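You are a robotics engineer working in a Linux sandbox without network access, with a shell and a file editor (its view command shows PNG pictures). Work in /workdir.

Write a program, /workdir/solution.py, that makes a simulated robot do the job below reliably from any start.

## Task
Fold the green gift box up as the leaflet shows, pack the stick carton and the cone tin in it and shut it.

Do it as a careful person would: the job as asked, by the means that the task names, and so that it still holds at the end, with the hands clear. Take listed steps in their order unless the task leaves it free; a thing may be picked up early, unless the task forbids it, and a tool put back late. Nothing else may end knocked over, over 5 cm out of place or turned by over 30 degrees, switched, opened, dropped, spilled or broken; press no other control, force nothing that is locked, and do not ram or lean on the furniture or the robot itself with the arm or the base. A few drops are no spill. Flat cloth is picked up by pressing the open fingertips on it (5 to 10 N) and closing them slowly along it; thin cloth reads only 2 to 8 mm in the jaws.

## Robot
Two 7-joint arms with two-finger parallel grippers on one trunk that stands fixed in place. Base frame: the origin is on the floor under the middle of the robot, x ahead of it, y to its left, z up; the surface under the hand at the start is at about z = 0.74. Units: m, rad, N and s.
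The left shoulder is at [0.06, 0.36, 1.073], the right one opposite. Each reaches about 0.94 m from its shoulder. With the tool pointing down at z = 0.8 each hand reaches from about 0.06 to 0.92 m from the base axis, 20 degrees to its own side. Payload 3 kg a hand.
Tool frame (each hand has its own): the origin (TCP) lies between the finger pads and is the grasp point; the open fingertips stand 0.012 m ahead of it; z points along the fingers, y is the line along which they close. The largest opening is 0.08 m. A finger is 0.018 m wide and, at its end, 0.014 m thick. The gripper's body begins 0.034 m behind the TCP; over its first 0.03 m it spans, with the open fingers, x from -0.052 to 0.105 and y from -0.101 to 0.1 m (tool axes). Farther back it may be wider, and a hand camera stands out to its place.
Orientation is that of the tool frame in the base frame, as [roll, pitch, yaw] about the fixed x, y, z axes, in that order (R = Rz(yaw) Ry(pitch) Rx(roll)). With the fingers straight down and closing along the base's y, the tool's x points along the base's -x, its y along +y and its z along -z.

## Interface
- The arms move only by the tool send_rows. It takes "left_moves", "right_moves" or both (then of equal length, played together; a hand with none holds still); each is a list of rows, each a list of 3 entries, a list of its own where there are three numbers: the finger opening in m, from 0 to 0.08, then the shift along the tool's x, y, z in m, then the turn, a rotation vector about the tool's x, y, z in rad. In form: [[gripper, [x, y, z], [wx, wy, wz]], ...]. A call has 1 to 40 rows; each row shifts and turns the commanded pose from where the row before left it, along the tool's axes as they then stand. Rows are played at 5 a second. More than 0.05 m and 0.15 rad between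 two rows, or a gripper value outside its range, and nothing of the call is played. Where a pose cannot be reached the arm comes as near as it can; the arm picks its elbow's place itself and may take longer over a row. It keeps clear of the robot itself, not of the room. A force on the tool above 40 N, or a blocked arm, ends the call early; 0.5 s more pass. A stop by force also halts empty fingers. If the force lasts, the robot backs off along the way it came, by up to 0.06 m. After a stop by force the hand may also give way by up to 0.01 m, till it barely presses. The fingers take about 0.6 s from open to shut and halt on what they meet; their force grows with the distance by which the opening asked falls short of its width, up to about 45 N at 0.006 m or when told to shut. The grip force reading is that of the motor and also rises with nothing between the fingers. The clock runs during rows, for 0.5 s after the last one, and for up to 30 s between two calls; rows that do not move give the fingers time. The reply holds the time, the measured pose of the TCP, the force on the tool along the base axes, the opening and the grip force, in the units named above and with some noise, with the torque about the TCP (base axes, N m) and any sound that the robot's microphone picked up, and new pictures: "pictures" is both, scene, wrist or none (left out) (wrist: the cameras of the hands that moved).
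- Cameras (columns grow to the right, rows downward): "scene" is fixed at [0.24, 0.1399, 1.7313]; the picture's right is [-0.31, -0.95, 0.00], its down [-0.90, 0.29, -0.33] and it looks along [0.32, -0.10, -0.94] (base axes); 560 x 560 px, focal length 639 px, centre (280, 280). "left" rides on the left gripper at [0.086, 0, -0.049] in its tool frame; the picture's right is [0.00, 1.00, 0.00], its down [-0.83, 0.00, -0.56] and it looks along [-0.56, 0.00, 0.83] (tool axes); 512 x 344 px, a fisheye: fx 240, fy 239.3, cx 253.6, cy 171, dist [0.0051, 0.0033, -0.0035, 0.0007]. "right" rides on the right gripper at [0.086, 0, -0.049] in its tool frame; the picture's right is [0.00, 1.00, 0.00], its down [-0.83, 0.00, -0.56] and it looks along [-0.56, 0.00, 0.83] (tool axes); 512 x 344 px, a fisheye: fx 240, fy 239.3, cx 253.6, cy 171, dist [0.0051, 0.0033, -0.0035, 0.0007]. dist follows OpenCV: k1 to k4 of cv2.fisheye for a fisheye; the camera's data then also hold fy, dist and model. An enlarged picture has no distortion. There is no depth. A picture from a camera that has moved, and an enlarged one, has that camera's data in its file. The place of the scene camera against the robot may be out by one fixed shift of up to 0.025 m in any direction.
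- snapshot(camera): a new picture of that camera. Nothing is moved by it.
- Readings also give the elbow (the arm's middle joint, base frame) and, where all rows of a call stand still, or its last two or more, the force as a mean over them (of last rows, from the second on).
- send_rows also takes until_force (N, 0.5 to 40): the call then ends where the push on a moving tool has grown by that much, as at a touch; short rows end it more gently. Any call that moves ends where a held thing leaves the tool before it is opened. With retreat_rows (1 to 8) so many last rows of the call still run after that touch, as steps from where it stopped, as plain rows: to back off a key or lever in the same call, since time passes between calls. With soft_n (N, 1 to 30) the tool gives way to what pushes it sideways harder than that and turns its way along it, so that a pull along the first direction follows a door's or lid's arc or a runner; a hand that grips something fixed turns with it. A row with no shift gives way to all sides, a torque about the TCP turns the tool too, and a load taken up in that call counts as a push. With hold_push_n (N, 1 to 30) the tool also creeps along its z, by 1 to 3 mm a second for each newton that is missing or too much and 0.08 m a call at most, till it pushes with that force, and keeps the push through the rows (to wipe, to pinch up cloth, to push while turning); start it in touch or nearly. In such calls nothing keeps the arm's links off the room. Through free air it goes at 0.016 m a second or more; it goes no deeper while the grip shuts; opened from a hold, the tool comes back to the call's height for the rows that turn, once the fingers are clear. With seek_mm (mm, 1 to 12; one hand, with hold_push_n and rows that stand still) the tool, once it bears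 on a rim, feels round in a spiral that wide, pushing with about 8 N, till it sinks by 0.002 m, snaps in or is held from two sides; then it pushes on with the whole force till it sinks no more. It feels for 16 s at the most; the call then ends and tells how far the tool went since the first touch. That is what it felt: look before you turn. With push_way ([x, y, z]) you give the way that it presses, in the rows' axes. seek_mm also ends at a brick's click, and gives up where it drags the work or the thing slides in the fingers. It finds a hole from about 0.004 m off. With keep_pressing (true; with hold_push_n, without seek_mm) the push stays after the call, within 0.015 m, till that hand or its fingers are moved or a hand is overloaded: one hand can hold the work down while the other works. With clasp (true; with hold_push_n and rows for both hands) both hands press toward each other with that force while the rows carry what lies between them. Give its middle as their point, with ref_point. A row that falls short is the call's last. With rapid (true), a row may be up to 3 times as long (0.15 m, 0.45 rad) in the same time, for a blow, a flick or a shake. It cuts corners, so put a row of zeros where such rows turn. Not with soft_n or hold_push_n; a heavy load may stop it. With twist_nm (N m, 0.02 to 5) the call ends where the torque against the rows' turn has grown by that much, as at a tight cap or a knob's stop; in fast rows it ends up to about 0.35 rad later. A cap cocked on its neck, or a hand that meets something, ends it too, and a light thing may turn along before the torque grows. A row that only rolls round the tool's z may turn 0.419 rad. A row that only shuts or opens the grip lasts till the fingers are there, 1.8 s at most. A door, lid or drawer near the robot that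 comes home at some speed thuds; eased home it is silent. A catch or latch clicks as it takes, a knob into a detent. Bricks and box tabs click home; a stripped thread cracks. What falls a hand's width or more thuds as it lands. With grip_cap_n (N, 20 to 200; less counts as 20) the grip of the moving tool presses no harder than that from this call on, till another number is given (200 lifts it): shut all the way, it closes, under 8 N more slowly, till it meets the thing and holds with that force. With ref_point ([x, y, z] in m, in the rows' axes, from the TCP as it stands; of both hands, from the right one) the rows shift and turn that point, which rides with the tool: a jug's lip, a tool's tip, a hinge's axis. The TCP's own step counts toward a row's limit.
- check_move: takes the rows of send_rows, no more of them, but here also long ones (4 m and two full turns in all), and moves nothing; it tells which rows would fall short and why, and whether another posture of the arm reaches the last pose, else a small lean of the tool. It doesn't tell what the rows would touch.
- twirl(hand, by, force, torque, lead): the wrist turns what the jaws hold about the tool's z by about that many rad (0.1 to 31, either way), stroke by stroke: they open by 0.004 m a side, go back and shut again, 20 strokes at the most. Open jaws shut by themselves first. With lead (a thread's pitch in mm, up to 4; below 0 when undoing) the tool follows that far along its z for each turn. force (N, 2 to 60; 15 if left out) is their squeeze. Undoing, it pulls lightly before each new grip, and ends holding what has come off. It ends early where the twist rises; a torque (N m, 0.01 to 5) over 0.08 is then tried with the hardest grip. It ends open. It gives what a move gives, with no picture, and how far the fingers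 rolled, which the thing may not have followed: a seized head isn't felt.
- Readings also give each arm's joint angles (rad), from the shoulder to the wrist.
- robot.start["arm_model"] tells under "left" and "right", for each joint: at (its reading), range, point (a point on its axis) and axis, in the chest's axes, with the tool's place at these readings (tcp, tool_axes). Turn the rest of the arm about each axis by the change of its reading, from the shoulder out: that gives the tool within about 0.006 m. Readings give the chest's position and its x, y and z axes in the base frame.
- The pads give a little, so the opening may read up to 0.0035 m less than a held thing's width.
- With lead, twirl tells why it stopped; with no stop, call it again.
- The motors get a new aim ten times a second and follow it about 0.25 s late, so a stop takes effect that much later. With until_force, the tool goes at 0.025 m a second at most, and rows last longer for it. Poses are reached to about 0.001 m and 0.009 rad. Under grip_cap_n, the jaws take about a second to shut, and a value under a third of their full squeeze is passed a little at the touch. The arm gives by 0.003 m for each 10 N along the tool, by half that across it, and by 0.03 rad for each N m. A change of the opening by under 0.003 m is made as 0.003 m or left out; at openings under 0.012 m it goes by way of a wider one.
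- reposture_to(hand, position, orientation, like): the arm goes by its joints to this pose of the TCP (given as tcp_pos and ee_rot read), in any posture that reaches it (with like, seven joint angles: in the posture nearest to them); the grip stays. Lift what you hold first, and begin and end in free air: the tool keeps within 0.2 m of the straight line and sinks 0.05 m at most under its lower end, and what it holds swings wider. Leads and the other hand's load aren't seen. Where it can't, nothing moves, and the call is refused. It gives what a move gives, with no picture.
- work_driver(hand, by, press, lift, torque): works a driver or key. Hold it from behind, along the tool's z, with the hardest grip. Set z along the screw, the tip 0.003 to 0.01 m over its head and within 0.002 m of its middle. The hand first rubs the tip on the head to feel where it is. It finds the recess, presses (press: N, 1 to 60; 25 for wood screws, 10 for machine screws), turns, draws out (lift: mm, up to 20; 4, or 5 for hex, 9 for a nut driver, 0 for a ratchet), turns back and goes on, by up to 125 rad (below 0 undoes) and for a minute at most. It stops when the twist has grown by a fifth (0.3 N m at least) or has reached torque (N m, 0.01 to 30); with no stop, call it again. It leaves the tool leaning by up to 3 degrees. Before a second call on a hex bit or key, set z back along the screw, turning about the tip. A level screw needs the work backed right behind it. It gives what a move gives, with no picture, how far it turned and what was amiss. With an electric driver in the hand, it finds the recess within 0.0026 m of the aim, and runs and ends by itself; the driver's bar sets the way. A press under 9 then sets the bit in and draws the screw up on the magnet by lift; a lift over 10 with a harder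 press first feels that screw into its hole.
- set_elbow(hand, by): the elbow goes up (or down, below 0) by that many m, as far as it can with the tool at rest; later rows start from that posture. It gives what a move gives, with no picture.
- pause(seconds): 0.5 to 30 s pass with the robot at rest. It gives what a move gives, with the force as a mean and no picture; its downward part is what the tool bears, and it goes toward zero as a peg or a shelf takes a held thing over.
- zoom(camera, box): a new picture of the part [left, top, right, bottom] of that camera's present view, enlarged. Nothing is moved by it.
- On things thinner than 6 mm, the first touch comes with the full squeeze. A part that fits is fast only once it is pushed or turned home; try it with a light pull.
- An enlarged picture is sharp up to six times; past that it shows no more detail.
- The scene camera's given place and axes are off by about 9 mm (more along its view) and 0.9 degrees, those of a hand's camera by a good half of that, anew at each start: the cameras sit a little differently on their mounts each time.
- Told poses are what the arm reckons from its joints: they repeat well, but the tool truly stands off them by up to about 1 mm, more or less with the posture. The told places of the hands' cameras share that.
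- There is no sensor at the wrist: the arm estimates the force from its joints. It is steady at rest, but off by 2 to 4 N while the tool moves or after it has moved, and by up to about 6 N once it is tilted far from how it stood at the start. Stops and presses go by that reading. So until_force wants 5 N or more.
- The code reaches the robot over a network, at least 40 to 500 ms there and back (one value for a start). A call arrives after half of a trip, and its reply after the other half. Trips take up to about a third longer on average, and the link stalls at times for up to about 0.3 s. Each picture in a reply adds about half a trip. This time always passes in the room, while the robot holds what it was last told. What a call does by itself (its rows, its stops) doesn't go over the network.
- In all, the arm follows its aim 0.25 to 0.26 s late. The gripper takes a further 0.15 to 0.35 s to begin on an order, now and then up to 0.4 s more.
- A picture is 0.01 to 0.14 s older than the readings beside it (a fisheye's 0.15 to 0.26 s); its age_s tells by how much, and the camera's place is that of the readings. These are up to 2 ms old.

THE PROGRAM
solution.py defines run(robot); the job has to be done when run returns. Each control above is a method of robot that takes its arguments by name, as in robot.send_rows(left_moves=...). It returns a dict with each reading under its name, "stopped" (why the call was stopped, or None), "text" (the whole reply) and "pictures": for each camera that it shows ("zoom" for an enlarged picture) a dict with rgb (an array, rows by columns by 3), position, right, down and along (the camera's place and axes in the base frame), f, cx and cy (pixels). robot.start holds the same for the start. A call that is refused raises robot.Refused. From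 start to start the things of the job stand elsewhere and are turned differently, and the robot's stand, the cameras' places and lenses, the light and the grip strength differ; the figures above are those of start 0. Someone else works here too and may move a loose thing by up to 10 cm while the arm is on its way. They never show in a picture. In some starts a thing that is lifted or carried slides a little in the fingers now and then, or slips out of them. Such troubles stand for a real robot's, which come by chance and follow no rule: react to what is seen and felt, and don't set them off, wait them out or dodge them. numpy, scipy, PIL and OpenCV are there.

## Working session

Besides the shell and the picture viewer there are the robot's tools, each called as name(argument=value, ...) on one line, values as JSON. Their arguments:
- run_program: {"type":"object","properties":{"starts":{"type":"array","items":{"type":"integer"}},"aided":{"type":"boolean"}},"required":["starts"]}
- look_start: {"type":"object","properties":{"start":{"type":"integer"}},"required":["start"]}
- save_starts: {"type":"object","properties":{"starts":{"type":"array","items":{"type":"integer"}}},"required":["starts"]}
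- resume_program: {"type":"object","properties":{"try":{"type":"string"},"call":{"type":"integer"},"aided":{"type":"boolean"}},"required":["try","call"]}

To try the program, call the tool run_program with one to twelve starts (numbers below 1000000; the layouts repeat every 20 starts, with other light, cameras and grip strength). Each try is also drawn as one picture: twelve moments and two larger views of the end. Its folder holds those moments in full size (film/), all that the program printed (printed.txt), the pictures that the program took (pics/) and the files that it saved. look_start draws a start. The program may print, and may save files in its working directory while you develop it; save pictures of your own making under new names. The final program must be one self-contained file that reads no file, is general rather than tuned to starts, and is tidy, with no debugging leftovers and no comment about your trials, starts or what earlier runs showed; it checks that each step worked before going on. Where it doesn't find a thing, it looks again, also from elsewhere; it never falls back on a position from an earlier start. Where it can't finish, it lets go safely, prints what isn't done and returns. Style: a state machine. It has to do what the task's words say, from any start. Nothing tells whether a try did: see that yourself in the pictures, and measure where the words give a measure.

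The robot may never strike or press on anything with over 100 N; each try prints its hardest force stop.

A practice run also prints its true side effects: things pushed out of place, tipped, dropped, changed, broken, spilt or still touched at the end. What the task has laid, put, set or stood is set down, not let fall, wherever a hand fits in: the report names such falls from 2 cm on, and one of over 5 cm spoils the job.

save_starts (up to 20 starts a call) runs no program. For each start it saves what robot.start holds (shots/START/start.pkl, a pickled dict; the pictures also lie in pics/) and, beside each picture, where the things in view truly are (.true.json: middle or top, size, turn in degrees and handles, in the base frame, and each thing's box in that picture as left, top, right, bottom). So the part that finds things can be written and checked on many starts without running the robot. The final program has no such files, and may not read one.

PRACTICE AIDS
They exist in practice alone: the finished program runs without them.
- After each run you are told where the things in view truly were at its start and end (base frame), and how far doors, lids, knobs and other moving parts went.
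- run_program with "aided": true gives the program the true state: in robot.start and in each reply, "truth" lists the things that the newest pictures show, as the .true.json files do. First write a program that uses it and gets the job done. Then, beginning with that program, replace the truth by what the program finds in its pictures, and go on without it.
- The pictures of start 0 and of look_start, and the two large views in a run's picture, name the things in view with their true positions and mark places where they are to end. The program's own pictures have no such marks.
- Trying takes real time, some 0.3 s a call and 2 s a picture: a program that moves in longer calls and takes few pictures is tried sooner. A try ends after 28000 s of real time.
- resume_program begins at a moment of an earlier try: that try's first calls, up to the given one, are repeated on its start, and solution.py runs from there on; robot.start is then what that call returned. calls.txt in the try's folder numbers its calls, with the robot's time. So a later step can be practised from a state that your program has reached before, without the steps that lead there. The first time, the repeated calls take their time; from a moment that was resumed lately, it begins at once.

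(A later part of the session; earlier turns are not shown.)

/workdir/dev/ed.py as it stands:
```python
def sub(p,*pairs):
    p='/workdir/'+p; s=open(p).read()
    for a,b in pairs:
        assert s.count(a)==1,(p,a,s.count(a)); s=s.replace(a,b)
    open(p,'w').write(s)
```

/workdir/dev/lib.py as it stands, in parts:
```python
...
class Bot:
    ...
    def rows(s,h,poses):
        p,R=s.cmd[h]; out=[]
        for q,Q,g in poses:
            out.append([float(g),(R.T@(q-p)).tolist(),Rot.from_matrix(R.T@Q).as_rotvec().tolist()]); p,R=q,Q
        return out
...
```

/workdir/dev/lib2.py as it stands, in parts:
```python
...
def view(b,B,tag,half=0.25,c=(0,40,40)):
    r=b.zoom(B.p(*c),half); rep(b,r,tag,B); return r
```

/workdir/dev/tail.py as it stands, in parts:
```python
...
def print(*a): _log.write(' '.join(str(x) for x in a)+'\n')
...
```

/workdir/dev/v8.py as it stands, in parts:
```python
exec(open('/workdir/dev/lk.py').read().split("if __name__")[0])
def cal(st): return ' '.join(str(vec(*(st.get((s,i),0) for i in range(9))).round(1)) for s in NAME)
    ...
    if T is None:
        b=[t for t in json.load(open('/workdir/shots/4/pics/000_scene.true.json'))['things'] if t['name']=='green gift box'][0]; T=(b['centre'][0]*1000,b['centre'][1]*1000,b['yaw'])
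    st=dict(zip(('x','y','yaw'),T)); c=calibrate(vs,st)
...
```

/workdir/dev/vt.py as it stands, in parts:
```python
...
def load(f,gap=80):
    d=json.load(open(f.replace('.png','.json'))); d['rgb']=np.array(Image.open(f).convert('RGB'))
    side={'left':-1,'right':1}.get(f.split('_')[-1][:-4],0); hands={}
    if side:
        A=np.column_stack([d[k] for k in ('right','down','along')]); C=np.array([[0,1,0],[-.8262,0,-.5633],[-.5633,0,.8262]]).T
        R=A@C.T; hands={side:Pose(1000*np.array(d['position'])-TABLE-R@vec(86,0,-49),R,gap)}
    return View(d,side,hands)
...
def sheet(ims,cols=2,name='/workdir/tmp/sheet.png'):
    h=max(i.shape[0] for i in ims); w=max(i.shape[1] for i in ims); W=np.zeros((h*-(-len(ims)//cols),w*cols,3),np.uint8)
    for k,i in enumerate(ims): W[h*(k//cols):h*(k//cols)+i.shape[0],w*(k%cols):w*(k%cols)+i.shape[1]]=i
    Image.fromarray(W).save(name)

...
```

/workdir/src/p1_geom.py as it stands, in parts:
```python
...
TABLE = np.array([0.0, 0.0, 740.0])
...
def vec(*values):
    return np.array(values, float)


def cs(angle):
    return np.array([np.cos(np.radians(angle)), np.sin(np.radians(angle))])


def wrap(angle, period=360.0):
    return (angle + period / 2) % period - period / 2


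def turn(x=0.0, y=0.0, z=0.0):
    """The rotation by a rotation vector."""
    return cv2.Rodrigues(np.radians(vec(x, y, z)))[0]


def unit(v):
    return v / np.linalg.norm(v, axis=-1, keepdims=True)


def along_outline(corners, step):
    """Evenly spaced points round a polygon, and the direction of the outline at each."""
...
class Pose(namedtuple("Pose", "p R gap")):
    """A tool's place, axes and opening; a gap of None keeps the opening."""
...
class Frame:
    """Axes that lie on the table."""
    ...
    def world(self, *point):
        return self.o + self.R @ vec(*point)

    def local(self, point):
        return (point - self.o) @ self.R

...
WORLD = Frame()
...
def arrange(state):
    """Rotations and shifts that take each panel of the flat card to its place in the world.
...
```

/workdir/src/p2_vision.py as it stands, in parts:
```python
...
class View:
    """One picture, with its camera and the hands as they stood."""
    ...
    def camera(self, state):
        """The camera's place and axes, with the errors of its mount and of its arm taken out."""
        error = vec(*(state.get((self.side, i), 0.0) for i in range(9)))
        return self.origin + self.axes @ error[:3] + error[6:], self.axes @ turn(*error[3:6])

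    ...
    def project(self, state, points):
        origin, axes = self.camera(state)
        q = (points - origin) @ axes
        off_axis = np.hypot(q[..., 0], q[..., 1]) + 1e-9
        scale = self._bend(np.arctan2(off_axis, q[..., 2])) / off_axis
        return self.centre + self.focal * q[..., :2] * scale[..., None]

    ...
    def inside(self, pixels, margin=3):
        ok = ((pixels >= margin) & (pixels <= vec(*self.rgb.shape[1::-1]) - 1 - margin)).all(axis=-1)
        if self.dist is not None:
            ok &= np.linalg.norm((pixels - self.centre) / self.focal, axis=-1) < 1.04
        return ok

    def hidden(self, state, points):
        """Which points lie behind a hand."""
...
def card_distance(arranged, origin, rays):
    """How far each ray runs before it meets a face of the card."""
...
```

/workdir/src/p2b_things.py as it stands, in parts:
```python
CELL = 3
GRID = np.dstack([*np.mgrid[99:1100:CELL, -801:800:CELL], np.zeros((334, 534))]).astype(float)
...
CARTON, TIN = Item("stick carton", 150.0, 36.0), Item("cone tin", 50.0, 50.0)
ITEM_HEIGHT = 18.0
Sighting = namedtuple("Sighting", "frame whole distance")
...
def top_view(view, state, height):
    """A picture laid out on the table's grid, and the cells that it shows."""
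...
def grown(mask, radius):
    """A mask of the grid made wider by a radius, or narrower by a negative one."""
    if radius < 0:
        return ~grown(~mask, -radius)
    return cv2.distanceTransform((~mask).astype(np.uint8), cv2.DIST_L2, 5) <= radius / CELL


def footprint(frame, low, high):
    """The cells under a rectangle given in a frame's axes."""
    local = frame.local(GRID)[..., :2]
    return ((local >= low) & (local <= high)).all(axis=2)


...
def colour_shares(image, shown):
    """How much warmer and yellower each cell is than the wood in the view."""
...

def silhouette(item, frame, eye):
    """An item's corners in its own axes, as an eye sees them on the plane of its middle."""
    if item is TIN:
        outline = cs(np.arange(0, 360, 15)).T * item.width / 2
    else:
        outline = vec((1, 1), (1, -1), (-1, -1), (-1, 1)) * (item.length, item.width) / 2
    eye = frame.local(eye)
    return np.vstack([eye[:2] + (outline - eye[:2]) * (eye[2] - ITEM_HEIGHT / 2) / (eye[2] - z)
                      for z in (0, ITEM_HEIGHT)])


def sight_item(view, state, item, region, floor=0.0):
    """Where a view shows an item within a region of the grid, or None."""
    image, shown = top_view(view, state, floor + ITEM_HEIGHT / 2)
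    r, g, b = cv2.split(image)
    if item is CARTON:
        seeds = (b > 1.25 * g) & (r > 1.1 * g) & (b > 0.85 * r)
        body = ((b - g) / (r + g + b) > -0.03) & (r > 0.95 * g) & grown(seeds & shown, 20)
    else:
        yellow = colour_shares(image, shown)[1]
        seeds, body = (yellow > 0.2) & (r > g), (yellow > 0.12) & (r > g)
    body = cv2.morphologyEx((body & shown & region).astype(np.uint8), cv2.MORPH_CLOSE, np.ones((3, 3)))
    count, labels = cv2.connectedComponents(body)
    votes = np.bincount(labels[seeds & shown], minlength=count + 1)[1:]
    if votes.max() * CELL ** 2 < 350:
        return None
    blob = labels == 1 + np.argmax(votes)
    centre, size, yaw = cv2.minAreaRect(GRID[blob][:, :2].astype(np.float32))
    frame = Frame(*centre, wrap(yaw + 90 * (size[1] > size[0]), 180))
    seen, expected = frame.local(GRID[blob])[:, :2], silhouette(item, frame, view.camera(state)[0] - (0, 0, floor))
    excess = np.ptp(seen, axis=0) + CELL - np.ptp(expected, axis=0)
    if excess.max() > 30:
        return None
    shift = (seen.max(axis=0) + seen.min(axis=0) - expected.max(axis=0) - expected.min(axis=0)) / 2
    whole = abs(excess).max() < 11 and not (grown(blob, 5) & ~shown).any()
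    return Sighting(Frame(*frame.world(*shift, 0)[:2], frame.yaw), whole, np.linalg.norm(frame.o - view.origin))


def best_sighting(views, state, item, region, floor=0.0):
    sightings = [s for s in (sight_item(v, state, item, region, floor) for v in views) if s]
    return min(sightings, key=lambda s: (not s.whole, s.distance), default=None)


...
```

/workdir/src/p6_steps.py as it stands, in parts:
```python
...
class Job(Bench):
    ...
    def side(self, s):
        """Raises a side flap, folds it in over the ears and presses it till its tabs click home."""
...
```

```bash
cd /workdir && python3 - <<'E'
from PIL import Image
fs=['093_start19/pics/225_right.png','093_start19/pics/227_right.png','093_start19/pics/232_right.png','093_start19/pics/223_right.png']
W=Image.new('RGB',(1024,688))
for i,f in enumerate(fs): W.paste(Image.open('runs/'+f),(512*(i%2),344*(i//2)))
W.save('tmp/sheet.png')
E
cat runs/093_start19/pics/225_right.json; ls runs/093_start19/pics | grep 225; sed -n 1,40p dev/lk.py
```

```text
{"position": [0.4408, -0.5038, 0.8747], "right": [-0.7057, 0.7085, 0.0018], "down": [0.5877, 0.5841, 0.5599], "along": [0.3957, 0.3961, -0.8286], "f": 240.0, "cx": 253.6, "cy": 171.0, "fy": 239.3, "dist": [0.0051, 0.0033, -0.0035, 0.0007], "model": "fisheye", "age_s": 0.216}225_right.json
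225_right.png
exec(open('/workdir/dev/vt.py').read())
import pickle
def getlook(spec):
    run,n=spec.split('/'); f=glob.glob(f'/workdir/runs/{run}_*/look{int(n):03d}.pkl')[0]; d=pickle.load(open(f,'rb'))
    d['views']=[View(p,s,{k:Pose(*h) for k,h in hs.items()}) for p,s,hs in d['pics']]
    d['true']={**d['prior'],**d['truth']}
    return d
if __name__=='__main__':
    ims=[]
    for spec in sys.argv[1:]:
        d=getlook(spec); 
        for v in d['views']:
            ims.append(overlay(v,d['true'],2 if len(sys.argv)<4 else 1.5)); print(spec,v.side,'%.2f'%agreement([v],d['true']),support([v],d['true']))
    sheet(ims)
```

View /workdir/tmp/sheet.png

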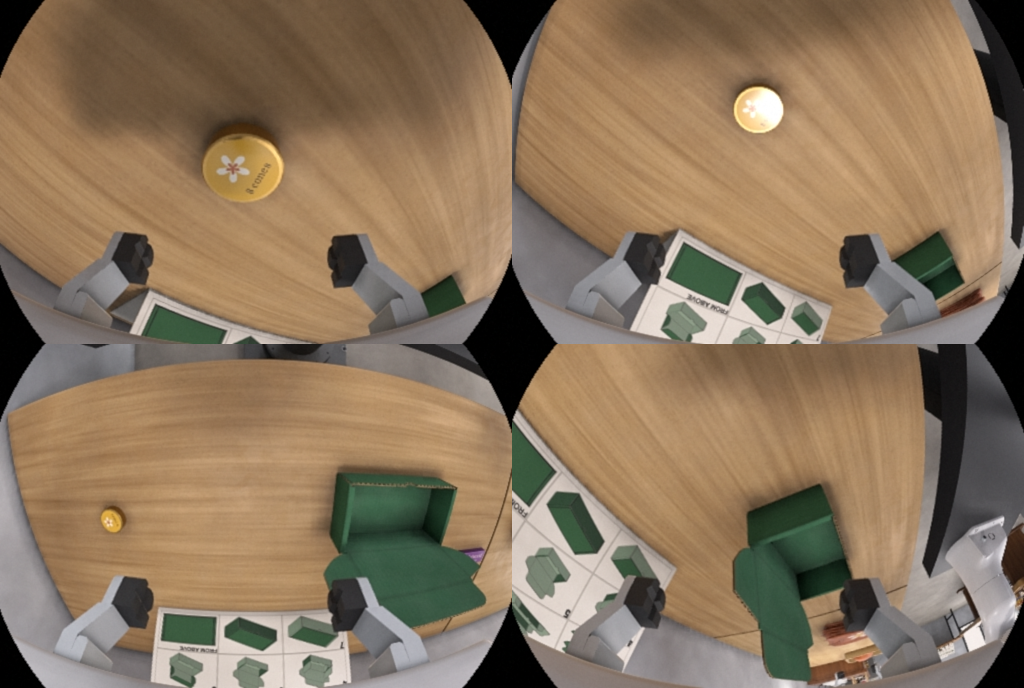

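```bash
cd /workdir && cat dev/vt.py | head -40; cat dev/clr2.py | head -60; ls dev; ls runs | tail -30 | tr '\n' ' '; sed -n 1,213p src/p1_geom.py
```

```text
import json,glob,sys,os,time,builtins
from PIL import Image
for f in ('p1_geom.py','p2_vision.py','p2b_things.py'):
    if os.path.exists('/workdir/src/'+f): exec(open('/workdir/src/'+f).read())
np.set_printoptions(precision=2,suppress=True,linewidth=170)
def load(f,gap=80):
    d=json.load(open(f.replace('.png','.json'))); d['rgb']=np.array(Image.open(f).convert('RGB'))
    side={'left':-1,'right':1}.get(f.split('_')[-1][:-4],0); hands={}
    if side:
        A=np.column_stack([d[k] for k in ('right','down','along')]); C=np.array([[0,1,0],[-.8262,0,-.5633],[-.5633,0,.8262]]).T
        R=A@C.T; hands={side:Pose(1000*np.array(d['position'])-TABLE-R@vec(86,0,-49),R,gap)}
    return View(d,side,hands)
def overlay(v,st,k=2):
    im=cv2.resize(v.rgb.astype(np.uint8),None,fx=k,fy=k,interpolation=cv2.INTER_CUBIC); m=match_edges(v,st,3); A=arrange(st)
    px=v.project(st,place(A,m.panels,m.points)); e=misfit(v,st,A,m)
    for p,f,r in zip(px,m.found,e): cv2.circle(im,tuple(np.round(((p+.5)*k-.5)*16).astype(int)),20,(0,255,255) if f and abs(r)<2.2 else (255,0,0),-1,cv2.LINE_AA,4)
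    return im
def sheet(ims,cols=2,name='/workdir/tmp/sheet.png'):
    h=max(i.shape[0] for i in ims); w=max(i.shape[1] for i in ims); W=np.zeros((h*-(-len(ims)//cols),w*cols,3),np.uint8)
    for k,i in enumerate(ims): W[h*(k//cols):h*(k//cols)+i.shape[0],w*(k%cols):w*(k%cols)+i.shape[1]]=i
    Image.fromarray(W).save(name)

def cal(st): return ' '.join(str(vec(*(st.get((s,i),0) for i in range(6)))) for s in NAME)
import glob,builtins
for f in ('p1_geom.py','p2_vision.py','p2b_things.py','p3_arms.py','p4_poses.py'): exec(open('/workdir/src/'+f).read())
np.set_printoptions(precision=1,suppress=True,linewidth=170)
def _samp(P):
    e=along_outline(P,3.)[0]; lo,hi=P.min(0),P.max(0); C=P.astype(np.float32)
    f=[(x,y) for x in np.arange(lo[0],hi[0],5) for y in np.arange(lo[1],hi[1],5) if cv2.pointPolygonTest(C,(float(x),float(y)),False)>0]
    q=np.vstack([e,P,f]); return np.c_[q,np.full(len(q),1.5)]
SAMP=[_samp(p.corners) for p in PANELS.values()]
def cloud(st): R,t=arrange(st); return {k:SAMP[i]@R[i].T+t[i] for i,k in enumerate(PANELS)}
def boxes(w):
    h=w/2; o={'body':(-19.5,19.5,-101,101,-110,-34),'nub':(-52,-28,-16,16,-85,-43),'cam':(76,106,-14,14,-80,-46),'grip':(-24,24,-88,88,-158,-110)}
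    for s,n in ((1,'+'),(-1,'-')):
        a=sorted((s*h,s*(h+14))); o['tip'+n]=(-9,9,a[0],a[1],-6,12)
        a=sorted((s*(h+8),s*(h+19))); o['mid'+n]=(-10,10,a[0],a[1],-20,-6)
        a=sorted((s*(h+5),s*(h+24))); o['up'+n]=(-10.5,10.5,a[0],a[1],-34,-20)
    return {k:np.array(b,float).reshape(3,2) for k,b in o.items()}
def caps(P,s):
    sh=(SHOULDER[s]-P.p)@P.R; j=vec(0,0,-207)+88*unit(sh*(1,1,0))
    return {'stalk':(vec(22,0,-92),vec(80,0,-68),7),'wrist':(vec(0,0,-150),vec(0,0,-250),47),'j6':(j,j+vec(0,0,-5),62)}
def sdf(P,s,pts):
    q=(pts-P.p)@P.R; o={}
    for k,b in boxes(P.gap or 0).items():
        d=np.abs(q-b.mean(1))-(b[:,1]-b[:,0])/2; o[k]=(np.linalg.norm(np.maximum(d,0),axis=1)+np.minimum(d.max(1),0)).min()
    for k,(a,c,r) in caps(P,s).items():
        t=np.clip((q-a)@(c-a)/((c-a)@(c-a)),0,1); o[k]=(np.linalg.norm(q-a-t[:,None]*(c-a),axis=1)-r).min()
    return o
_sph=unit(np.random.default_rng(0).normal(size=(150,3))); _hp={}
def handpts(P,s):
    w=round(P.gap or 0)
    if w not in _hp:
        o={}
        for k,b in boxes(w).items():
            G=np.stack(np.meshgrid(*[np.linspace(*b[i],max(2,int((b[i,1]-b[i,0])/7)+1)) for i in range(3)]),-1).reshape(-1,3)
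            o[k]=G[((G==b[:,0])|(G==b[:,1])).any(1)]
        _hp[w]=o
    o=dict(_hp[w])
    for k,(a,c,r) in caps(P,s).items(): o[k]=np.concatenate([a+(c-a)*t+r*_sph for t in (0,.5,1)])
    return {k:v@P.R.T+P.p for k,v in o.items()}
def clear(st,hands,lim=10,skip=(),C=None):
    C=C or cloud(st); out=[]
    for s,P in hands.items():
        for k,pts in C.items():
            if np.linalg.norm(pts-P.p,axis=1).min()>260: continue
            for part,d in sdf(P,s,pts).items():
                if d-1.5<lim and not any((k==a or a=='*') and part.startswith(c) for a,c in skip): out.append((d-1.5,f'{NAME[s][0]}.{part}/{k}'))
        for part,pts in handpts(P,s).items():
            if pts[:,2].min()<lim and part[:3]!='tip': out.append((pts[:,2].min(),f'{NAME[s][0]}.{part}/table'))
    if len(hands)==2:
        for k,pts in handpts(hands[LEFT],LEFT).items():
            for part,d in sdf(hands[RIGHT],RIGHT,pts).items():
                if d<lim+(25 if k in('wrist','j6') and part in('wrist','j6') else 0): out.append((d,f'l.{k}/r.{part}'))
    return sorted(out)
def pc(tag,*a,n=6,**k): print(tag,'; '.join(f'{s}={d:.0f}' for d,s in clear(*a,**k)[:n]))
build.py
c1.py
c10.py
c2.py
c3.py
c4.py
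c5.py
c6.py
c7.py
c8.py
c9.py
clr.py
clr2.py
dry.py
e1.py
e10.py
e11.py
e12.py
e13.py
e14.py
e15.py
e16.py
e17.py
e18.py
e19.py
e2.py
e20.py
e21.py
e22.py
e23.py
e24.py
e25.py
e26.py
e27.py
e28.py
e29.py
e3.py
e30.py
e31.py
e32.py
e33.py
e34.py
e35.py
e36.py
e37.py
e38.py
e4.py
e5.py
e6.py
e7.py
e8.py
e9.py
ed.py
k1.py
k2.py
k3.py
k4.py
k5.py
kin.py
lg.sh
lib.py
lib2.py
lk.py
mk.sh
model.py
rect.py
res.sh
s10.py
s2.py
s3.py
s4.py
s5.py
s6.py
s7.py
s8.py
s9.py
sheet.py
st.py
t1.py
tail.py
top.py
top2.py
v1.py
v2.py
v3.py
v4.py
v5.py
v6.py
v7.py
v8.py
vt.py
x1.py
xlib.py
y1.py
y2.py
y3.py
y4.py
068_start3 069_start3 070_start3 071_start3 072_start3 073_start3 074_start3 075_start3 076_start3 077_start3 078_start3 079_start16 079_start2 079_start7 080_start3 081_start4 082_start4 083_start4 084_start13 084_start4 085_start4 086_start9 087_start4 088_start4 089_start4 090_start4 091_start4 092_start4 093_start0 093_start19 """Folds the green gift box, packs the stick carton and the cone tin in it and shuts it.

Lengths are in mm and angles in degrees. World axes are the robot's, with z counted from
the table top. Box axes: the origin is under the middle of the base, X points to the box's
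right, Y to the lid. Hands are named by their side s: -1 is the left one, +1 the right one.
"""
import re
from collections import Counter, namedtuple
from contextlib import suppress

import cv2
import numpy as np
from scipy.optimize import least_squares
from scipy.spatial.transform import Rotation

TABLE = np.array([0.0, 0.0, 740.0])
LEFT, RIGHT = -1, 1
NAME = {LEFT: "left", RIGHT: "right"}
ramp = np.interp


class Trouble(Exception):
    """A step did not go as it should."""


# ---------------------------------------------------------------- geometry

def vec(*values):
    return np.array(values, float)


def cs(angle):
    return np.array([np.cos(np.radians(angle)), np.sin(np.radians(angle))])


def wrap(angle, period=360.0):
    return (angle + period / 2) % period - period / 2


def turn(x=0.0, y=0.0, z=0.0):
    """The rotation by a rotation vector."""
    return cv2.Rodrigues(np.radians(vec(x, y, z)))[0]


def unit(v):
    return v / np.linalg.norm(v, axis=-1, keepdims=True)


def along_outline(corners, step):
    """Evenly spaced points round a polygon, and the direction of the outline at each."""
    points, ways = [], []
    for a, b in zip(corners, np.roll(corners, -1, axis=0)):
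        n = max(1, round(np.linalg.norm(b - a) / step))
        points += [a + (b - a) * (i + 0.5) / n for i in range(n)]
        ways += [unit(b - a)] * n
    return np.array(points), np.array(ways)


class Pose(namedtuple("Pose", "p R gap")):
    """A tool's place, axes and opening; a gap of None keeps the opening."""

    def moved(self, shift):
        return self._replace(p=self.p + shift)

    def raised(self, height):
        return self.moved(vec(0, 0, height))

    def drawn_back(self, length):
        return self.moved(-length * self.R[:, 2])

    def opened(self, gap):
        return self._replace(gap=gap)


def attitude(camera=-90.0, fwd=0.0, side=0.0):
    """Fingers down with the camera at an azimuth, then leaning towards -Y and towards +X."""
    return turn(x=fwd) @ turn(y=side) @ turn(z=camera) @ np.diag([1.0, -1.0, -1.0])


class Frame:
    """Axes that lie on the table."""

    def __init__(self, x=0.0, y=0.0, yaw=0.0):
        self.o, self.yaw, self.R = vec(x, y, 0), yaw, turn(z=yaw)

    def world(self, *point):
        return self.o + self.R @ vec(*point)

    def local(self, point):
        return (point - self.o) @ self.R

    def tool(self, tips, axes, gap=None):
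        """The pose that has the middle of the fingertips at a point."""
        return Pose(self.world(*(vec(*tips) - 12 * axes[:, 2])), self.R @ axes, gap)

    def hand(self, point, camera=-90.0, fwd=0.0, side=0.0, gap=None, touch=(0, 0)):
        """The same for the spot of the fingertips that lies `touch` off their middle."""
        tips = vec(*point) - turn(x=fwd) @ turn(y=side) @ vec(*touch, 0)
        return self.tool(tips, attitude(camera, fwd, side), gap)


WORLD = Frame()
FACING = Frame(yaw=-90)


# ---------------------------------------------------------------- the card

Panel = namedtuple("Panel", "parent hinge outward corners")
CARD = 3.0
SLOT = (-240, -120)


def _mirror(corners, sx, sy=1):
    return [(sx * x, sy * y) for x, y in corners]


def _symmetric(corners, sx, sy):
    return corners + _mirror(corners, sx, sy)[::-1]


def _panels():
    ear = [(105, 59.5), (153.5, 59.5), (157, 63), (157, 99.5), (132, 113.3), (105, 115)]
    wing = [(97, 120), (110.8, 122.4), (123, 129.7), (133, 140), (141.3, 151.7), (149.8, 165.5),
            (149, 201.5), (97, 220)]
    tuck = [(92.4, 227.5), (92.4, 257.6), (90.6, 266.8), (85.4, 274.6), (77.6, 279.8), (68.4, 281.6)]
    front = [(105, -56.5), (105, -116.7), (10.5, -116.7), (7.4, -109.3), (2, -106.4)]
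    panels = {
        "base": Panel(None, (0, 56.5), (0, -1), _symmetric([(108.2, -56.5), (108.2, 56.5)], -1, 1)),
        "front": Panel("base", (0, -56.5), (0, -1), _symmetric(front, -1, 1)),
        "back": Panel("base", (0, 56.5), (0, 1), _symmetric([(105, 56.5), (105, 117.7)], -1, 1)),
        "lid": Panel("back", (0, 117.7), (0, 1), _symmetric([(97, 117.7), (97, 227.5)], -1, 1)),
        "tuck": Panel("lid", (0, 227.5), (0, 1), _symmetric(tuck, -1, 1)),
    }
    for s, side in NAME.items():
        for name, parent, x, corners in (
                ("front ear", "front", 105, _mirror(ear, 1, -1)),
                ("back ear", "back", 105, ear),
                ("wing", "lid", 97, wing),
                ("outer", "base", 108.2, _symmetric([(108.2, 57.8), (169.4, 57.8)], 1, -1)),
                ("top", f"{side} outer", 169.4, _symmetric([(169.4, 55), (176.1, 55)], 1, -1)),
                ("inner", f"{side} top", 176.1, _symmetric([(176.1, 53.8), (234.5, 50.7)], 1, -1))):
            panels[f"{side} {name}"] = Panel(parent, (s * x, 0), (s, 0), _mirror(corners, s))
    for name, panel in panels.items():
        corners = np.array(panel.corners, np.float32)
        if cv2.contourArea(corners, oriented=True) < 0:
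            corners = corners[::-1]
        panels[name] = panel._replace(corners=corners.astype(float))
    return panels


PANELS = _panels()


def _panel_map():
    """Which panel lies at each square millimetre of the flat card."""
    image = np.full((410, 480), -1, np.int32)
    for i, panel in enumerate(PANELS.values()):
        cv2.fillPoly(image, [np.round(16 * (panel.corners - SLOT)).astype(np.int32)], i, shift=4)
    return image


PANEL_MAP = _panel_map()


def panel_at(xy):
    ij = np.round(np.nan_to_num(xy - SLOT, nan=-1)).clip(0, (479, 409)).astype(int)
    return PANEL_MAP[ij[:, 1], ij[:, 0]]


def _samples():
    """Points on the panels' outlines and on their faces, each with its panel's number."""
    edges = []
    for i, panel in enumerate(PANELS.values()):
        xy, way = along_outline(panel.corners, 5.0)
        out = np.c_[way[:, 1], -way[:, 0]]
        neighbour = panel_at(xy + 1.5 * out)
        kin = [j for j, (name, other) in enumerate(PANELS.items())
               if name == panel.parent or other.parent == list(PANELS)[i]]
        edges.append(np.c_[np.full(len(xy), i), xy, out, ~np.isin(neighbour, kin)])
    edges = np.vstack(edges)
    grid = np.mgrid[-228:229:19, -108:280:19].reshape(2, -1).T.astype(float)
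    grid = grid[panel_at(grid) >= 0]
    return edges[:, 0].astype(int), edges[:, 1:3], edges[:, 3:5], edges[:, 5] > 0, panel_at(grid), grid


EDGE_PANEL, EDGE_XY, EDGE_OUT, EDGE_CUT, FACE_PANEL, FACE_XY = _samples()


def frame_of(state):
    return Frame(state["x"], state["y"], state["yaw"])


def arrange(state):
    """Rotations and shifts that take each panel of the flat card to its place in the world.

    A state holds the box's x, y and yaw, the angle of each panel that is folded, and the
    pitch by which the base has tipped up about its back hinge.
    """
    placed = {None: (turn(z=state["yaw"]), vec(state["x"], state["y"], 0))}
    pitch = state.get("pitch", 0.0)
    angles = {**state, "base": pitch, "back": state.get("back", 0.0) + pitch}
    for name, panel in PANELS.items():
        R, t = placed[panel.parent]
        angle, hinge = angles.get(name, 0.0), vec(*panel.hinge, CARD / 2)
        fold = turn(angle * panel.outward[1], -angle * panel.outward[0])
        placed[name] = R @ fold, R @ (hinge - fold @ hinge) + t
    return tuple(np.array([placed[name][i] for name in PANELS]) for i in (0, 1))


def place(arranged, panels, points):
    return np.einsum("nij,nj->ni", arranged[0][panels], points) + arranged[1][panels]
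```

```bash
cd /workdir && cat > dev/items.py <<'E'
exec(open('/workdir/dev/lk.py').read().split("if __name__")[0])
def cases():
    out=[]
    for f in sorted(glob.glob('/workdir/runs/*/look*.pkl')):
        d=pickle.load(open(f,'rb'))
        if 'T' not in d: continue
        T={k:d['T'][k] for k in('cone tin','stick carton') if k in d['T']}
        if not T: continue
        for p,s,hs in d['pics']:
            out.append((f.split('/')[-2]+'/'+f[-7:-4],View(p,s,{k:Pose(*h) for k,h in hs.items()}),{**d['prior'],**d['truth']},{k:(1000*vec(*t['centre'])-TABLE,t['yaw']) for k,t in T.items()}))
    return out
def shots():
    out=[]
    for n in range(20):
        for f in glob.glob(f'/workdir/shots/{n}/pics/*_[lr]*.png'):
            T=json.load(open(f.replace('.png','.true.json'))); T=T if isinstance(T,list) else T.get('things',T)
            T={t['name']:t for t in T if t['name'] in('cone tin','stick carton')}
            out.append((f'shot{n}',load(f),{},{k:(1000*vec(*t['centre'])-TABLE,t['yaw']) for k,t in T.items()}))
    return out
def near19():
    st=pickle.load(open('/workdir/runs/093_start19/ck188.pkl','rb'))['card']
    return [(f'19/{n}',load(f'/workdir/runs/093_start19/pics/{n}_right.png'),st,{'cone tin':(vec(500,-445,9),0)}) for n in (225,227,232,235,237,244,246)]
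def visible(v,st,c):
    pts=c+np.c_[cs(np.arange(0,360,45)).T*25,np.full(8,9)]
    ok=v.inside(v.project(st,pts)).all() and not v.hidden(st,pts).any() and np.linalg.norm(c-v.origin)<3*v.origin[2]
    if ok and 'x' in st: ok=(card_distance(arrange(st),v.origin,unit(pts-v.origin))>np.linalg.norm(pts-v.origin,axis=1)).all()
    return ok
E
cat > dev/i1.py <<'E'
exec(open('/workdir/dev/items.py').read())
C=cases()[::2]+shots()+near19(); ims=[]; rows=[]
for tag,v,st,T in C:
    if 'cone tin' not in T or not visible(v,st,T['cone tin'][0]): continue
    c=T['cone tin'][0]; im,sh=top_view(v,st,c[2]); y=colour_shares(im,sh)[1]; d=np.linalg.norm(GRID[...,:2]-c[:2],axis=2)
    ring=(d>42)&(d<80)&sh&(im[...,0]>im[...,1])
    rows.append((tag,np.percentile(y[d<22],(25,50,75,90)),np.percentile(y[ring],(50,99)) if ring.any() else 0,im[d<22].mean(0)))
    i,j=((c[:2]-GRID[0,0,:2])/CELL).round().astype(int); ims.append(cv2.resize(im[i-18:i+18,j-18:j+18].clip(0,255).astype(np.uint8),None,fx=2.5,fy=2.5))
seen=set(); keep=[]
for r,im in zip(rows,ims):
    k=(r[0].split('/')[0].split('_')[-1],round(r[1][1]*12))
    if k not in seen: seen.add(k); keep.append(im); builtins.print(*r)
sheet(keep,12)
E
export OMP_NUM_THREADS=1; python3 dev/i1.py
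```

```text
084_start4/025 [0.14 0.23 0.27 0.3 ] [-0.    0.02] [157.06 116.15  54.11]
084_start4/073 [0.08 0.17 0.29 0.33] [-0.    0.07] [134.98  96.86  49.31]
093_start0/034 [0.18 0.26 0.35 0.42] [0.01 0.1 ] [116.92  90.68  39.75]
093_start0/122 [0.12 0.15 0.22 0.28] [-0.01  0.1 ] [153.01 118.35  57.72]
shot0 [0.2  0.22 0.26 0.29] [-0.    0.08] [140.42 106.67  45.79]
shot1 [0.15 0.23 0.26 0.28] [-0.01  0.01] [141.06 118.45  59.12]
shot2 [0.1  0.18 0.21 0.22] [-0.01  0.02] [145.55 122.02  66.55]
shot3 [0.16 0.22 0.26 0.28] [-0.01  0.01] [199.01 162.24  78.66]
shot4 [0.13 0.2  0.24 0.26] [-0.    0.03] [173.64 130.58  61.69]
shot5 [0.11 0.17 0.19 0.2 ] [-0.    0.01] [134.08  99.57  50.75]
shot7 [0.15 0.24 0.28 0.29] [-0.01  0.02] [176.82 136.58  58.66]
shot8 [0.06 0.2  0.28 0.3 ] [-0.01  0.01] [136.   111.07  54.71]
shot9 [0.1  0.21 0.26 0.28] [-0.01  0.01] [136.34 106.23  51.35]
shot10 [0.15 0.21 0.26 0.27] [-0.01  0.02] [156.28 126.37  63.35]
shot11 [0.1  0.21 0.25 0.26] [-0.01  0.02] [142.01 112.39  57.31]
shot12 [0.15 0.17 0.26 0.29] [-0.    0.07] [120.46  85.39  39.76]
shot13 [0.19 0.22 0.26 0.28] [0.   0.03] [194.55 142.01  58.99]
shot13 [0.14 0.2  0.25 0.28] [-0.    0.02] [222.2  176.4   79.96]
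shot14 [0.02 0.14 0.19 0.21] [-0.01  0.01] [123.19  95.75  54.02]
shot15 [0.04 0.15 0.22 0.24] [-0.01  0.01] [194.17 157.95  83.91]
shot17 [0.09 0.25 0.3  0.31] [-0.01  0.01] [153.54 118.04  56.87]
shot18 [0.18 0.25 0.28 0.29] [-0.02  0.01] [216.19 171.78  78.86]
shot19 [0.04 0.15 0.2  0.23] [-0.02  0.  ] [203.11 161.33  90.08]
19/225 [0.08 0.12 0.14 0.19] [-0.01  0.01] [170.65 137.11  83.  ]
19/227 [-0.16 -0.11 -0.02  0.02] [-0.02 -0.  ] [250.91 235.65 206.17]
19/232 [0.17 0.21 0.25 0.27] [0.   0.02] [202.38 157.96  78.03]
```

View /workdir/tmp/sheet.png

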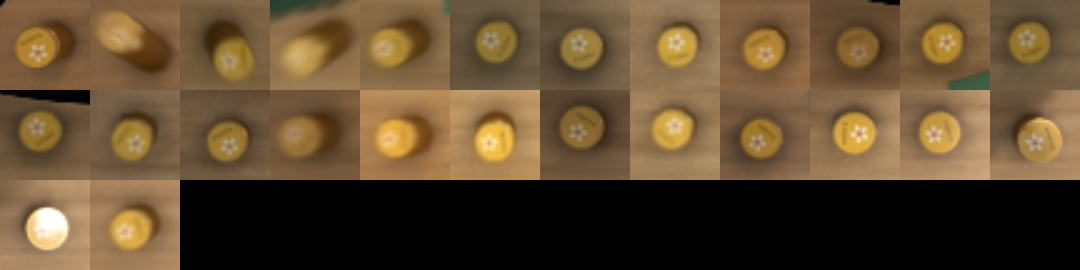

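```bash
cd /workdir && cat > dev/i2.py <<'E'
exec(open('/workdir/dev/items.py').read())
C=cases()[::int(sys.argv[1])]+shots()+near19(); R={TIN:[],CARTON:[]}; ims=[]
for tag,v,st,T in C:
    for item in R:
        region=footprint(WORLD,(220,-760),(900,560))
        s=sight_item(v,st,item,region)
        if item.name not in T:
            continue
        c,yaw=T[item.name]
        if c[2]>10: continue
        vis=visible(v,st,c) and (item is TIN or all(visible(v,st,c+k*55*vec(*cs(yaw),0)) for k in(-1,1)))
        e=np.linalg.norm(s.frame.o[:2]-c[:2]) if s else np.nan
        if vis: R[item].append((bool(s),bool(s and s.whole),e,abs(wrap(s.frame.yaw-yaw,180)) if s else np.nan,len(st)>0))
        if (vis and not (s and s.whole)) or (s and e>(8 if st else 20) and s.whole) or (s and e>70):
            builtins.print(tag,v.side,item.name,'vis' if vis else '','whole' if s and s.whole else 'part' if s else None,'%.1f'%e,'slant %.1f'%(np.linalg.norm(c-v.origin)/v.origin[2]))
for item,r in R.items():
    r=np.array(r,float); w=r[(r[:,1]>0)&(r[:,4]>0)]; builtins.print(item.name,len(r),r[:,:2].mean(0),np.percentile(w[:,2],(50,90,100)),np.percentile(w[:,3],(50,90,100)))
E
export OMP_NUM_THREADS=1; python3 dev/i2.py 2 | tail -40
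python3 - <<'E'
exec(open('/workdir/dev/ed.py').read())
s=open('/workdir/src/p2b_things.py').read()
a=s.index('def sight_item('); b=s.index('def best_sighting(')
s=s[:a]+'''def item_cells(item, image, shown):
    """The cells that surely have an item's colour, and those that may belong to it, glare included."""
    r, g, b = cv2.split(image)
    if item is CARTON:
        sure = (b > 1.25 * g) & (r > 1.1 * g) & (b > 0.85 * r) & shown
        return sure, ((b - g) / (r + g + b) > -0.03) & (r > 0.95 * g) & grown(sure, 25)
    yellow = colour_shares(image, shown)[1]
    sure = (yellow > 0.1) & (r > g) & shown
    return sure, sure | ((g > 220) & grown(sure, 30))


def sight_item(view, state, item, region, floor=0.0):
    """Where a view shows an item within a region of the grid, or None."""
    image, shown = top_view(view, state, floor + ITEM_HEIGHT / 2)
    sure, body = item_cells(item, image, shown)
    body = cv2.morphologyEx((body & shown & region).astype(np.uint8), cv2.MORPH_CLOSE, np.ones((3, 3)))
    count, labels = cv2.connectedComponents(body)
    votes = np.bincount(labels[sure | (image[..., 1] > 220)], minlength=count)
    for label in 1 + np.argsort(-votes[1:])[:3]:
        if votes[label] * CELL ** 2 < 600:
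            break
        blob = labels == label
        centre, size, yaw = cv2.minAreaRect(GRID[blob][:, :2].astype(np.float32))
        frame = Frame(*centre, wrap(yaw + 90 * (size[1] > size[0]), 180))
        seen = frame.local(GRID[blob])[:, :2]
        expected = silhouette(item, frame, view.camera(state)[0] - (0, 0, floor))
        excess = np.ptp(seen, axis=0) + CELL - np.ptp(expected, axis=0)
        if excess.max() < 30:
            shift = (seen.max(axis=0) + seen.min(axis=0) - expected.max(axis=0) - expected.min(axis=0)) / 2
            whole = abs(excess).max() < 11 and not (grown(blob, 5) & ~shown).any()
            return Sighting(Frame(*frame.world(*shift, 0)[:2], frame.yaw), whole, np.linalg.norm(frame.o - view.origin))
    return None


'''+s[b:]
open('/workdir/src/p2b_things.py','w').write(s)
E
echo ---; python3 dev/i2.py 2 | tail -40
```

```text
081_start4/035 -1 stick carton  part 80.8 slant 3.5
082_start4/054 -1 stick carton  part 78.3 slant 3.4
084_start4/073 1 cone tin vis part 19.2 slant 2.7
084_start4/077 1 cone tin vis part 18.5 slant 2.7
093_start0/030 1 stick carton  part 79.3 slant 3.3
093_start0/122 -1 cone tin vis part 11.6 slant 2.7
093_start0/124 -1 cone tin vis part 9.5 slant 2.7
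shot5 1 cone tin vis None nan slant 1.1
shot12 -1 cone tin vis part 5.2 slant 1.8
shot12 1 cone tin vis part 7.3 slant 1.0
19/225 1 cone tin vis None nan slant 1.1
19/227 1 cone tin vis None nan slant 1.0
19/235 1 cone tin vis None nan slant 1.1
19/237 1 cone tin vis None nan slant 1.0
19/244 1 cone tin vis None nan slant 1.1
19/246 1 cone tin vis None nan slant 1.0
cone tin 44 [0.84 0.7 ] [4.4  6.6  6.86] [10. 62. 62.]
stick carton 34 [1. 1.] [1.75 5.73 5.73] [0. 1. 1.]
---
082_start4/054 -1 stick carton  part 78.3 slant 3.4
084_start4/073 1 cone tin vis part 5.7 slant 2.7
084_start4/077 1 cone tin vis part 4.2 slant 2.7
093_start0/122 -1 cone tin vis part 6.8 slant 2.7
093_start0/124 -1 cone tin vis part 6.8 slant 2.7
shot12 1 cone tin vis part 6.9 slant 1.0
19/227 1 cone tin vis part 9.2 slant 1.0
19/237 1 cone tin vis part 9.8 slant 1.0
19/246 1 cone tin vis part 8.1 slant 1.0
cone tin 44 [1.   0.82] [3.34 7.3  7.68] [16.63 62.   62.  ]
stick carton 34 [1. 1.] [1.75 5.73 5.73] [0. 1. 1.]
```

```bash
cd /workdir && cp src/p2b_things.py tmp/p2b_old.py && python3 - <<'E'
s=open('/workdir/src/p2b_things.py').read()
a=s.index('def silhouette('); b=s.index('def item_cells(')
s=s[:a]+s[b:]
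a=s.index('def sight_item('); b=s.index('def best_sighting(')
s=s[:a]+'''def fit_top(view, state, item, frame, height):
    """The place near a frame at which the rim of an item's top shows best, and the share of it that shows."""
    if item is TIN:
        normals = cs(np.arange(0, 360, 7.5)).T
        rim = normals * item.width / 2
    else:
        corners = vec((1, 1), (-1, 1), (-1, -1), (1, -1)) * (item.length, item.width) / 2
        rim, way = along_outline(corners, 5)
        normals = way[:, ::-1] * (1, -1)
    rim, normals = np.c_[rim, np.full(len(rim), height)], np.c_[normals, np.zeros(len(rim))]
    shades = np.log(cv2.GaussianBlur(view.rgb, (0, 0), 0.6) + 15)
    width = max(1.0, 1.2 * np.linalg.norm(frame.o - view.origin) / view.focal[0])

    def contrast(shifts, yaw):
        sides = [view.project(state, frame.o + shifts[:, None] + (rim + k * width * normals) @ turn(z=yaw).T) for k in (-1, 1)]
        inner, outer = (cv2.remap(shades, side.astype(np.float32), None, cv2.INTER_LINEAR) for side in sides)
        step = inner - outer
        return np.abs(step - 0.6 * step.mean(axis=2, keepdims=True)).max(axis=2) * view.inside(sides[1])

    for count, step in ((7, 2.0), (3, 0.6)):
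        shifts = step * np.mgrid[-count:count + 1, -count:count + 1, 0:1].reshape(3, -1).T
        yaws = frame.yaw + (step * np.arange(-2, 3) if item is CARTON else np.zeros(1))
        scores = np.array([np.tanh(contrast(shifts, yaw) / 0.25).mean(axis=1) for yaw in yaws])
        i, j = np.unravel_index(np.argmax(scores), scores.shape)
        frame = Frame(*(frame.o + shifts[j])[:2], yaws[i])
    return frame, np.mean(contrast(np.zeros((1, 3)), frame.yaw) > 0.07)


def sight_item(view, state, item, region, floor=0.0):
    """Where a view shows an item within a region of the grid, or None."""
    image, shown = top_view(view, state, floor + 0.7 * ITEM_HEIGHT)
    sure, body = item_cells(item, image, shown)
    body = cv2.morphologyEx((body & shown & region).astype(np.uint8), cv2.MORPH_CLOSE, np.ones((3, 3)))
    count, labels = cv2.connectedComponents(body)
    votes = np.bincount(labels[sure | (image[..., 1] > 220)], minlength=count)
    for label in 1 + np.argsort(-votes[1:])[:3]:
        if votes[label] * CELL ** 2 < 600:
            break
        centre, size, yaw = cv2.minAreaRect(GRID[labels == label][:, :2].astype(np.float32))
        frame = Frame(*centre, wrap(yaw + 90 * (size[1] > size[0]), 180))
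        distance = np.linalg.norm(frame.o - view.origin)
        excess = vec(max(size), min(size)) - (item.length, item.width)
        if excess.max() < 15 + ITEM_HEIGHT * distance / view.origin[2]:
            fitted, share = fit_top(view, state, item, frame, floor + ITEM_HEIGHT)
            whole = share > 0.8 and excess.min() > -15
            return Sighting(fitted if whole else frame, whole, distance)
    return None


'''+s[b:]
open('/workdir/src/p2b_things.py','w').write(s)
E
export OMP_NUM_THREADS=1; time python3 dev/i2.py 1 | tail -50
```

```text
082_start4/054 -1 stick carton  part 76.4 slant 3.4
082_start4/065 -1 stick carton  part 85.5 slant 3.6
082_start4/068 -1 stick carton  part 78.2 slant 3.4
082_start4/086 -1 cone tin  whole 44.6 slant 3.2
082_start4/092 1 cone tin vis part 15.0 slant 2.8
084_start4/067 -1 cone tin  whole 48.4 slant 3.2
093_start0/025 1 cone tin  whole 14.3 slant 1.5
093_start0/030 -1 cone tin vis whole 8.8 slant 2.5
093_start0/030 -1 stick carton vis whole 8.9 slant 1.9
093_start0/034 -1 cone tin vis part 11.8 slant 2.6
093_start0/034 1 cone tin vis whole 15.4 slant 1.7
093_start0/081 -1 cone tin vis part 13.8 slant 2.7
093_start0/081 1 cone tin vis whole 14.7 slant 1.7
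093_start0/088 -1 cone tin  part 380.0 slant 4.0
093_start0/122 -1 cone tin vis part 13.2 slant 2.7
093_start0/122 1 cone tin vis whole 13.7 slant 1.7
093_start0/124 -1 cone tin vis part 15.0 slant 2.7
093_start0/124 1 cone tin vis whole 14.7 slant 1.7
093_start0/129 1 cone tin vis whole 9.1 slant 1.4
093_start0/143 1 cone tin vis whole 8.5 slant 1.3
093_start0/163 1 cone tin vis whole 9.0 slant 1.3
093_start0/181 -1 stick carton vis whole 8.1 slant 1.5
093_start0/183 -1 stick carton vis whole 8.3 slant 1.5
093_start0/183 1 cone tin vis whole 8.5 slant 1.3
093_start0/187 1 cone tin vis whole 8.4 slant 1.3
093_start19/030 -1 stick carton vis whole 20.3 slant 1.7
093_start19/039 -1 stick carton vis part 5.4 slant 1.7
093_start19/049 -1 stick carton vis whole 19.1 slant 1.7
093_start19/053 -1 cone tin  whole 42.3 slant 3.2
093_start19/053 1 stick carton  part 72.5 slant 3.2
093_start19/087 -1 cone tin  whole 47.3 slant 3.2
093_start19/093 1 stick carton  part 74.0 slant 2.6
093_start19/097 1 cone tin  whole 9.5 slant 3.0
093_start19/107 -1 cone tin  whole 42.7 slant 3.2
093_start19/109 -1 cone tin  whole 41.1 slant 3.2
093_start19/230 -1 cone tin  whole 20.0 slant 2.0
093_start19/282 -1 cone tin  whole 23.8 slant 2.0
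093_start19/334 -1 cone tin  whole 20.7 slant 1.9
093_start19/387 -1 cone tin  whole 21.0 slant 1.9
093_start19/439 -1 cone tin  whole 20.9 slant 1.9
shot0 -1 cone tin vis part 4.5 slant 1.8
shot12 -1 cone tin vis part 2.2 slant 1.8
shot12 1 cone tin vis part 6.0 slant 1.0
19/227 1 cone tin vis part 9.2 slant 1.0
19/232 1 cone tin vis whole 10.1 slant 1.3
19/237 1 cone tin vis part 9.2 slant 1.0
19/246 1 cone tin vis part 7.6 slant 1.0
cone tin 69 [1.   0.84] [ 3.51 10.49 15.4 ] [13.28 62.   72.  ]
stick carton 46 [1.   0.98] [ 2.48  8.32 20.26] [0.6 1.6 1.6]
real	1m2.872s
user	0m59.011s
sys	0m5.054s
```

```bash
cd /workdir && cat > dev/i3.py <<'E'
exec(open('/workdir/dev/items.py').read())
C=[c for c in cases() if c[0] in sys.argv[1:]]+near19()[:3]; ims=[]
for tag,v,st,T in C:
    for item in (TIN,CARTON):
        if item.name not in T or not visible(v,st,T[item.name][0]): continue
        c,yaw=T[item.name]; s=sight_item(v,st,item,footprint(WORLD,(220,-760),(900,560)))
        im=cv2.resize(v.rgb.astype(np.uint8),None,fx=4,fy=4,interpolation=cv2.INTER_CUBIC)
        rim=cs(np.arange(0,360,15)).T*25 if item is TIN else along_outline(vec((1,1),(-1,1),(-1,-1),(1,-1))*(75,18),8)[0]
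        for fr,col in ((Frame(*c[:2],yaw),(0,255,255)),(s.frame,(255,0,0))):
            for p in v.project(st,fr.o+np.c_[rim,np.full(len(rim),c[2]+9)]@fr.R.T): cv2.circle(im,tuple(np.round((p+.5)*4-.5).astype(int)),2,col,-1)
        u,w=(v.project(st,c[None])[0]*4).astype(int); im=cv2.copyMakeBorder(im,160,160,160,160,0); ims.append(im[w:w+320,u:u+320]); builtins.print(tag,v.side,s.frame.o-c,v.origin,v.focal)
sheet(ims,4)
E
export OMP_NUM_THREADS=1; python3 dev/i3.py 093_start0/034 093_start0/143 093_start19/030 093_start19/230 093_start0/183
```

```text
093_start0/034 -1 [-3.6 11.2 -9. ] [330.8 310.7 255. ] [240.  239.3]
093_start0/034 1 [-14.6  -4.9  -9. ] [ 344.3 -370.5  253.3] [240.  239.3]
093_start0/143 -1 [-7.1  3.  -9. ] [430.  400.4 253.6] [240.  239.3]
093_start0/143 1 [-8.5 -0.6 -9. ] [ 440.6 -280.3  252.7] [240.  239.3]
093_start0/183 -1 [-7.9  2.4 -9. ] [414.  397.  253.8] [240.  239.3]
093_start0/183 1 [-8.4 -1.4 -9. ] [ 445.3 -283.   252.8] [240.  239.3]
093_start19/030 -1 [-16.4 -11.9  -9. ] [442.1 150.1 186.9] [240.  239.3]
19/225 1 [ 1.9  1.  -9. ] [ 440.8 -503.8  134.7] [240.  239.3]
19/227 1 [-8.75 -2.75 -9.  ] [ 440.8 -504.1  239.8] [240.  239.3]
19/232 1 [-4.55  9.05 -9.  ] [ 325.5 -189.1  364.1] [240.  239.3]
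```

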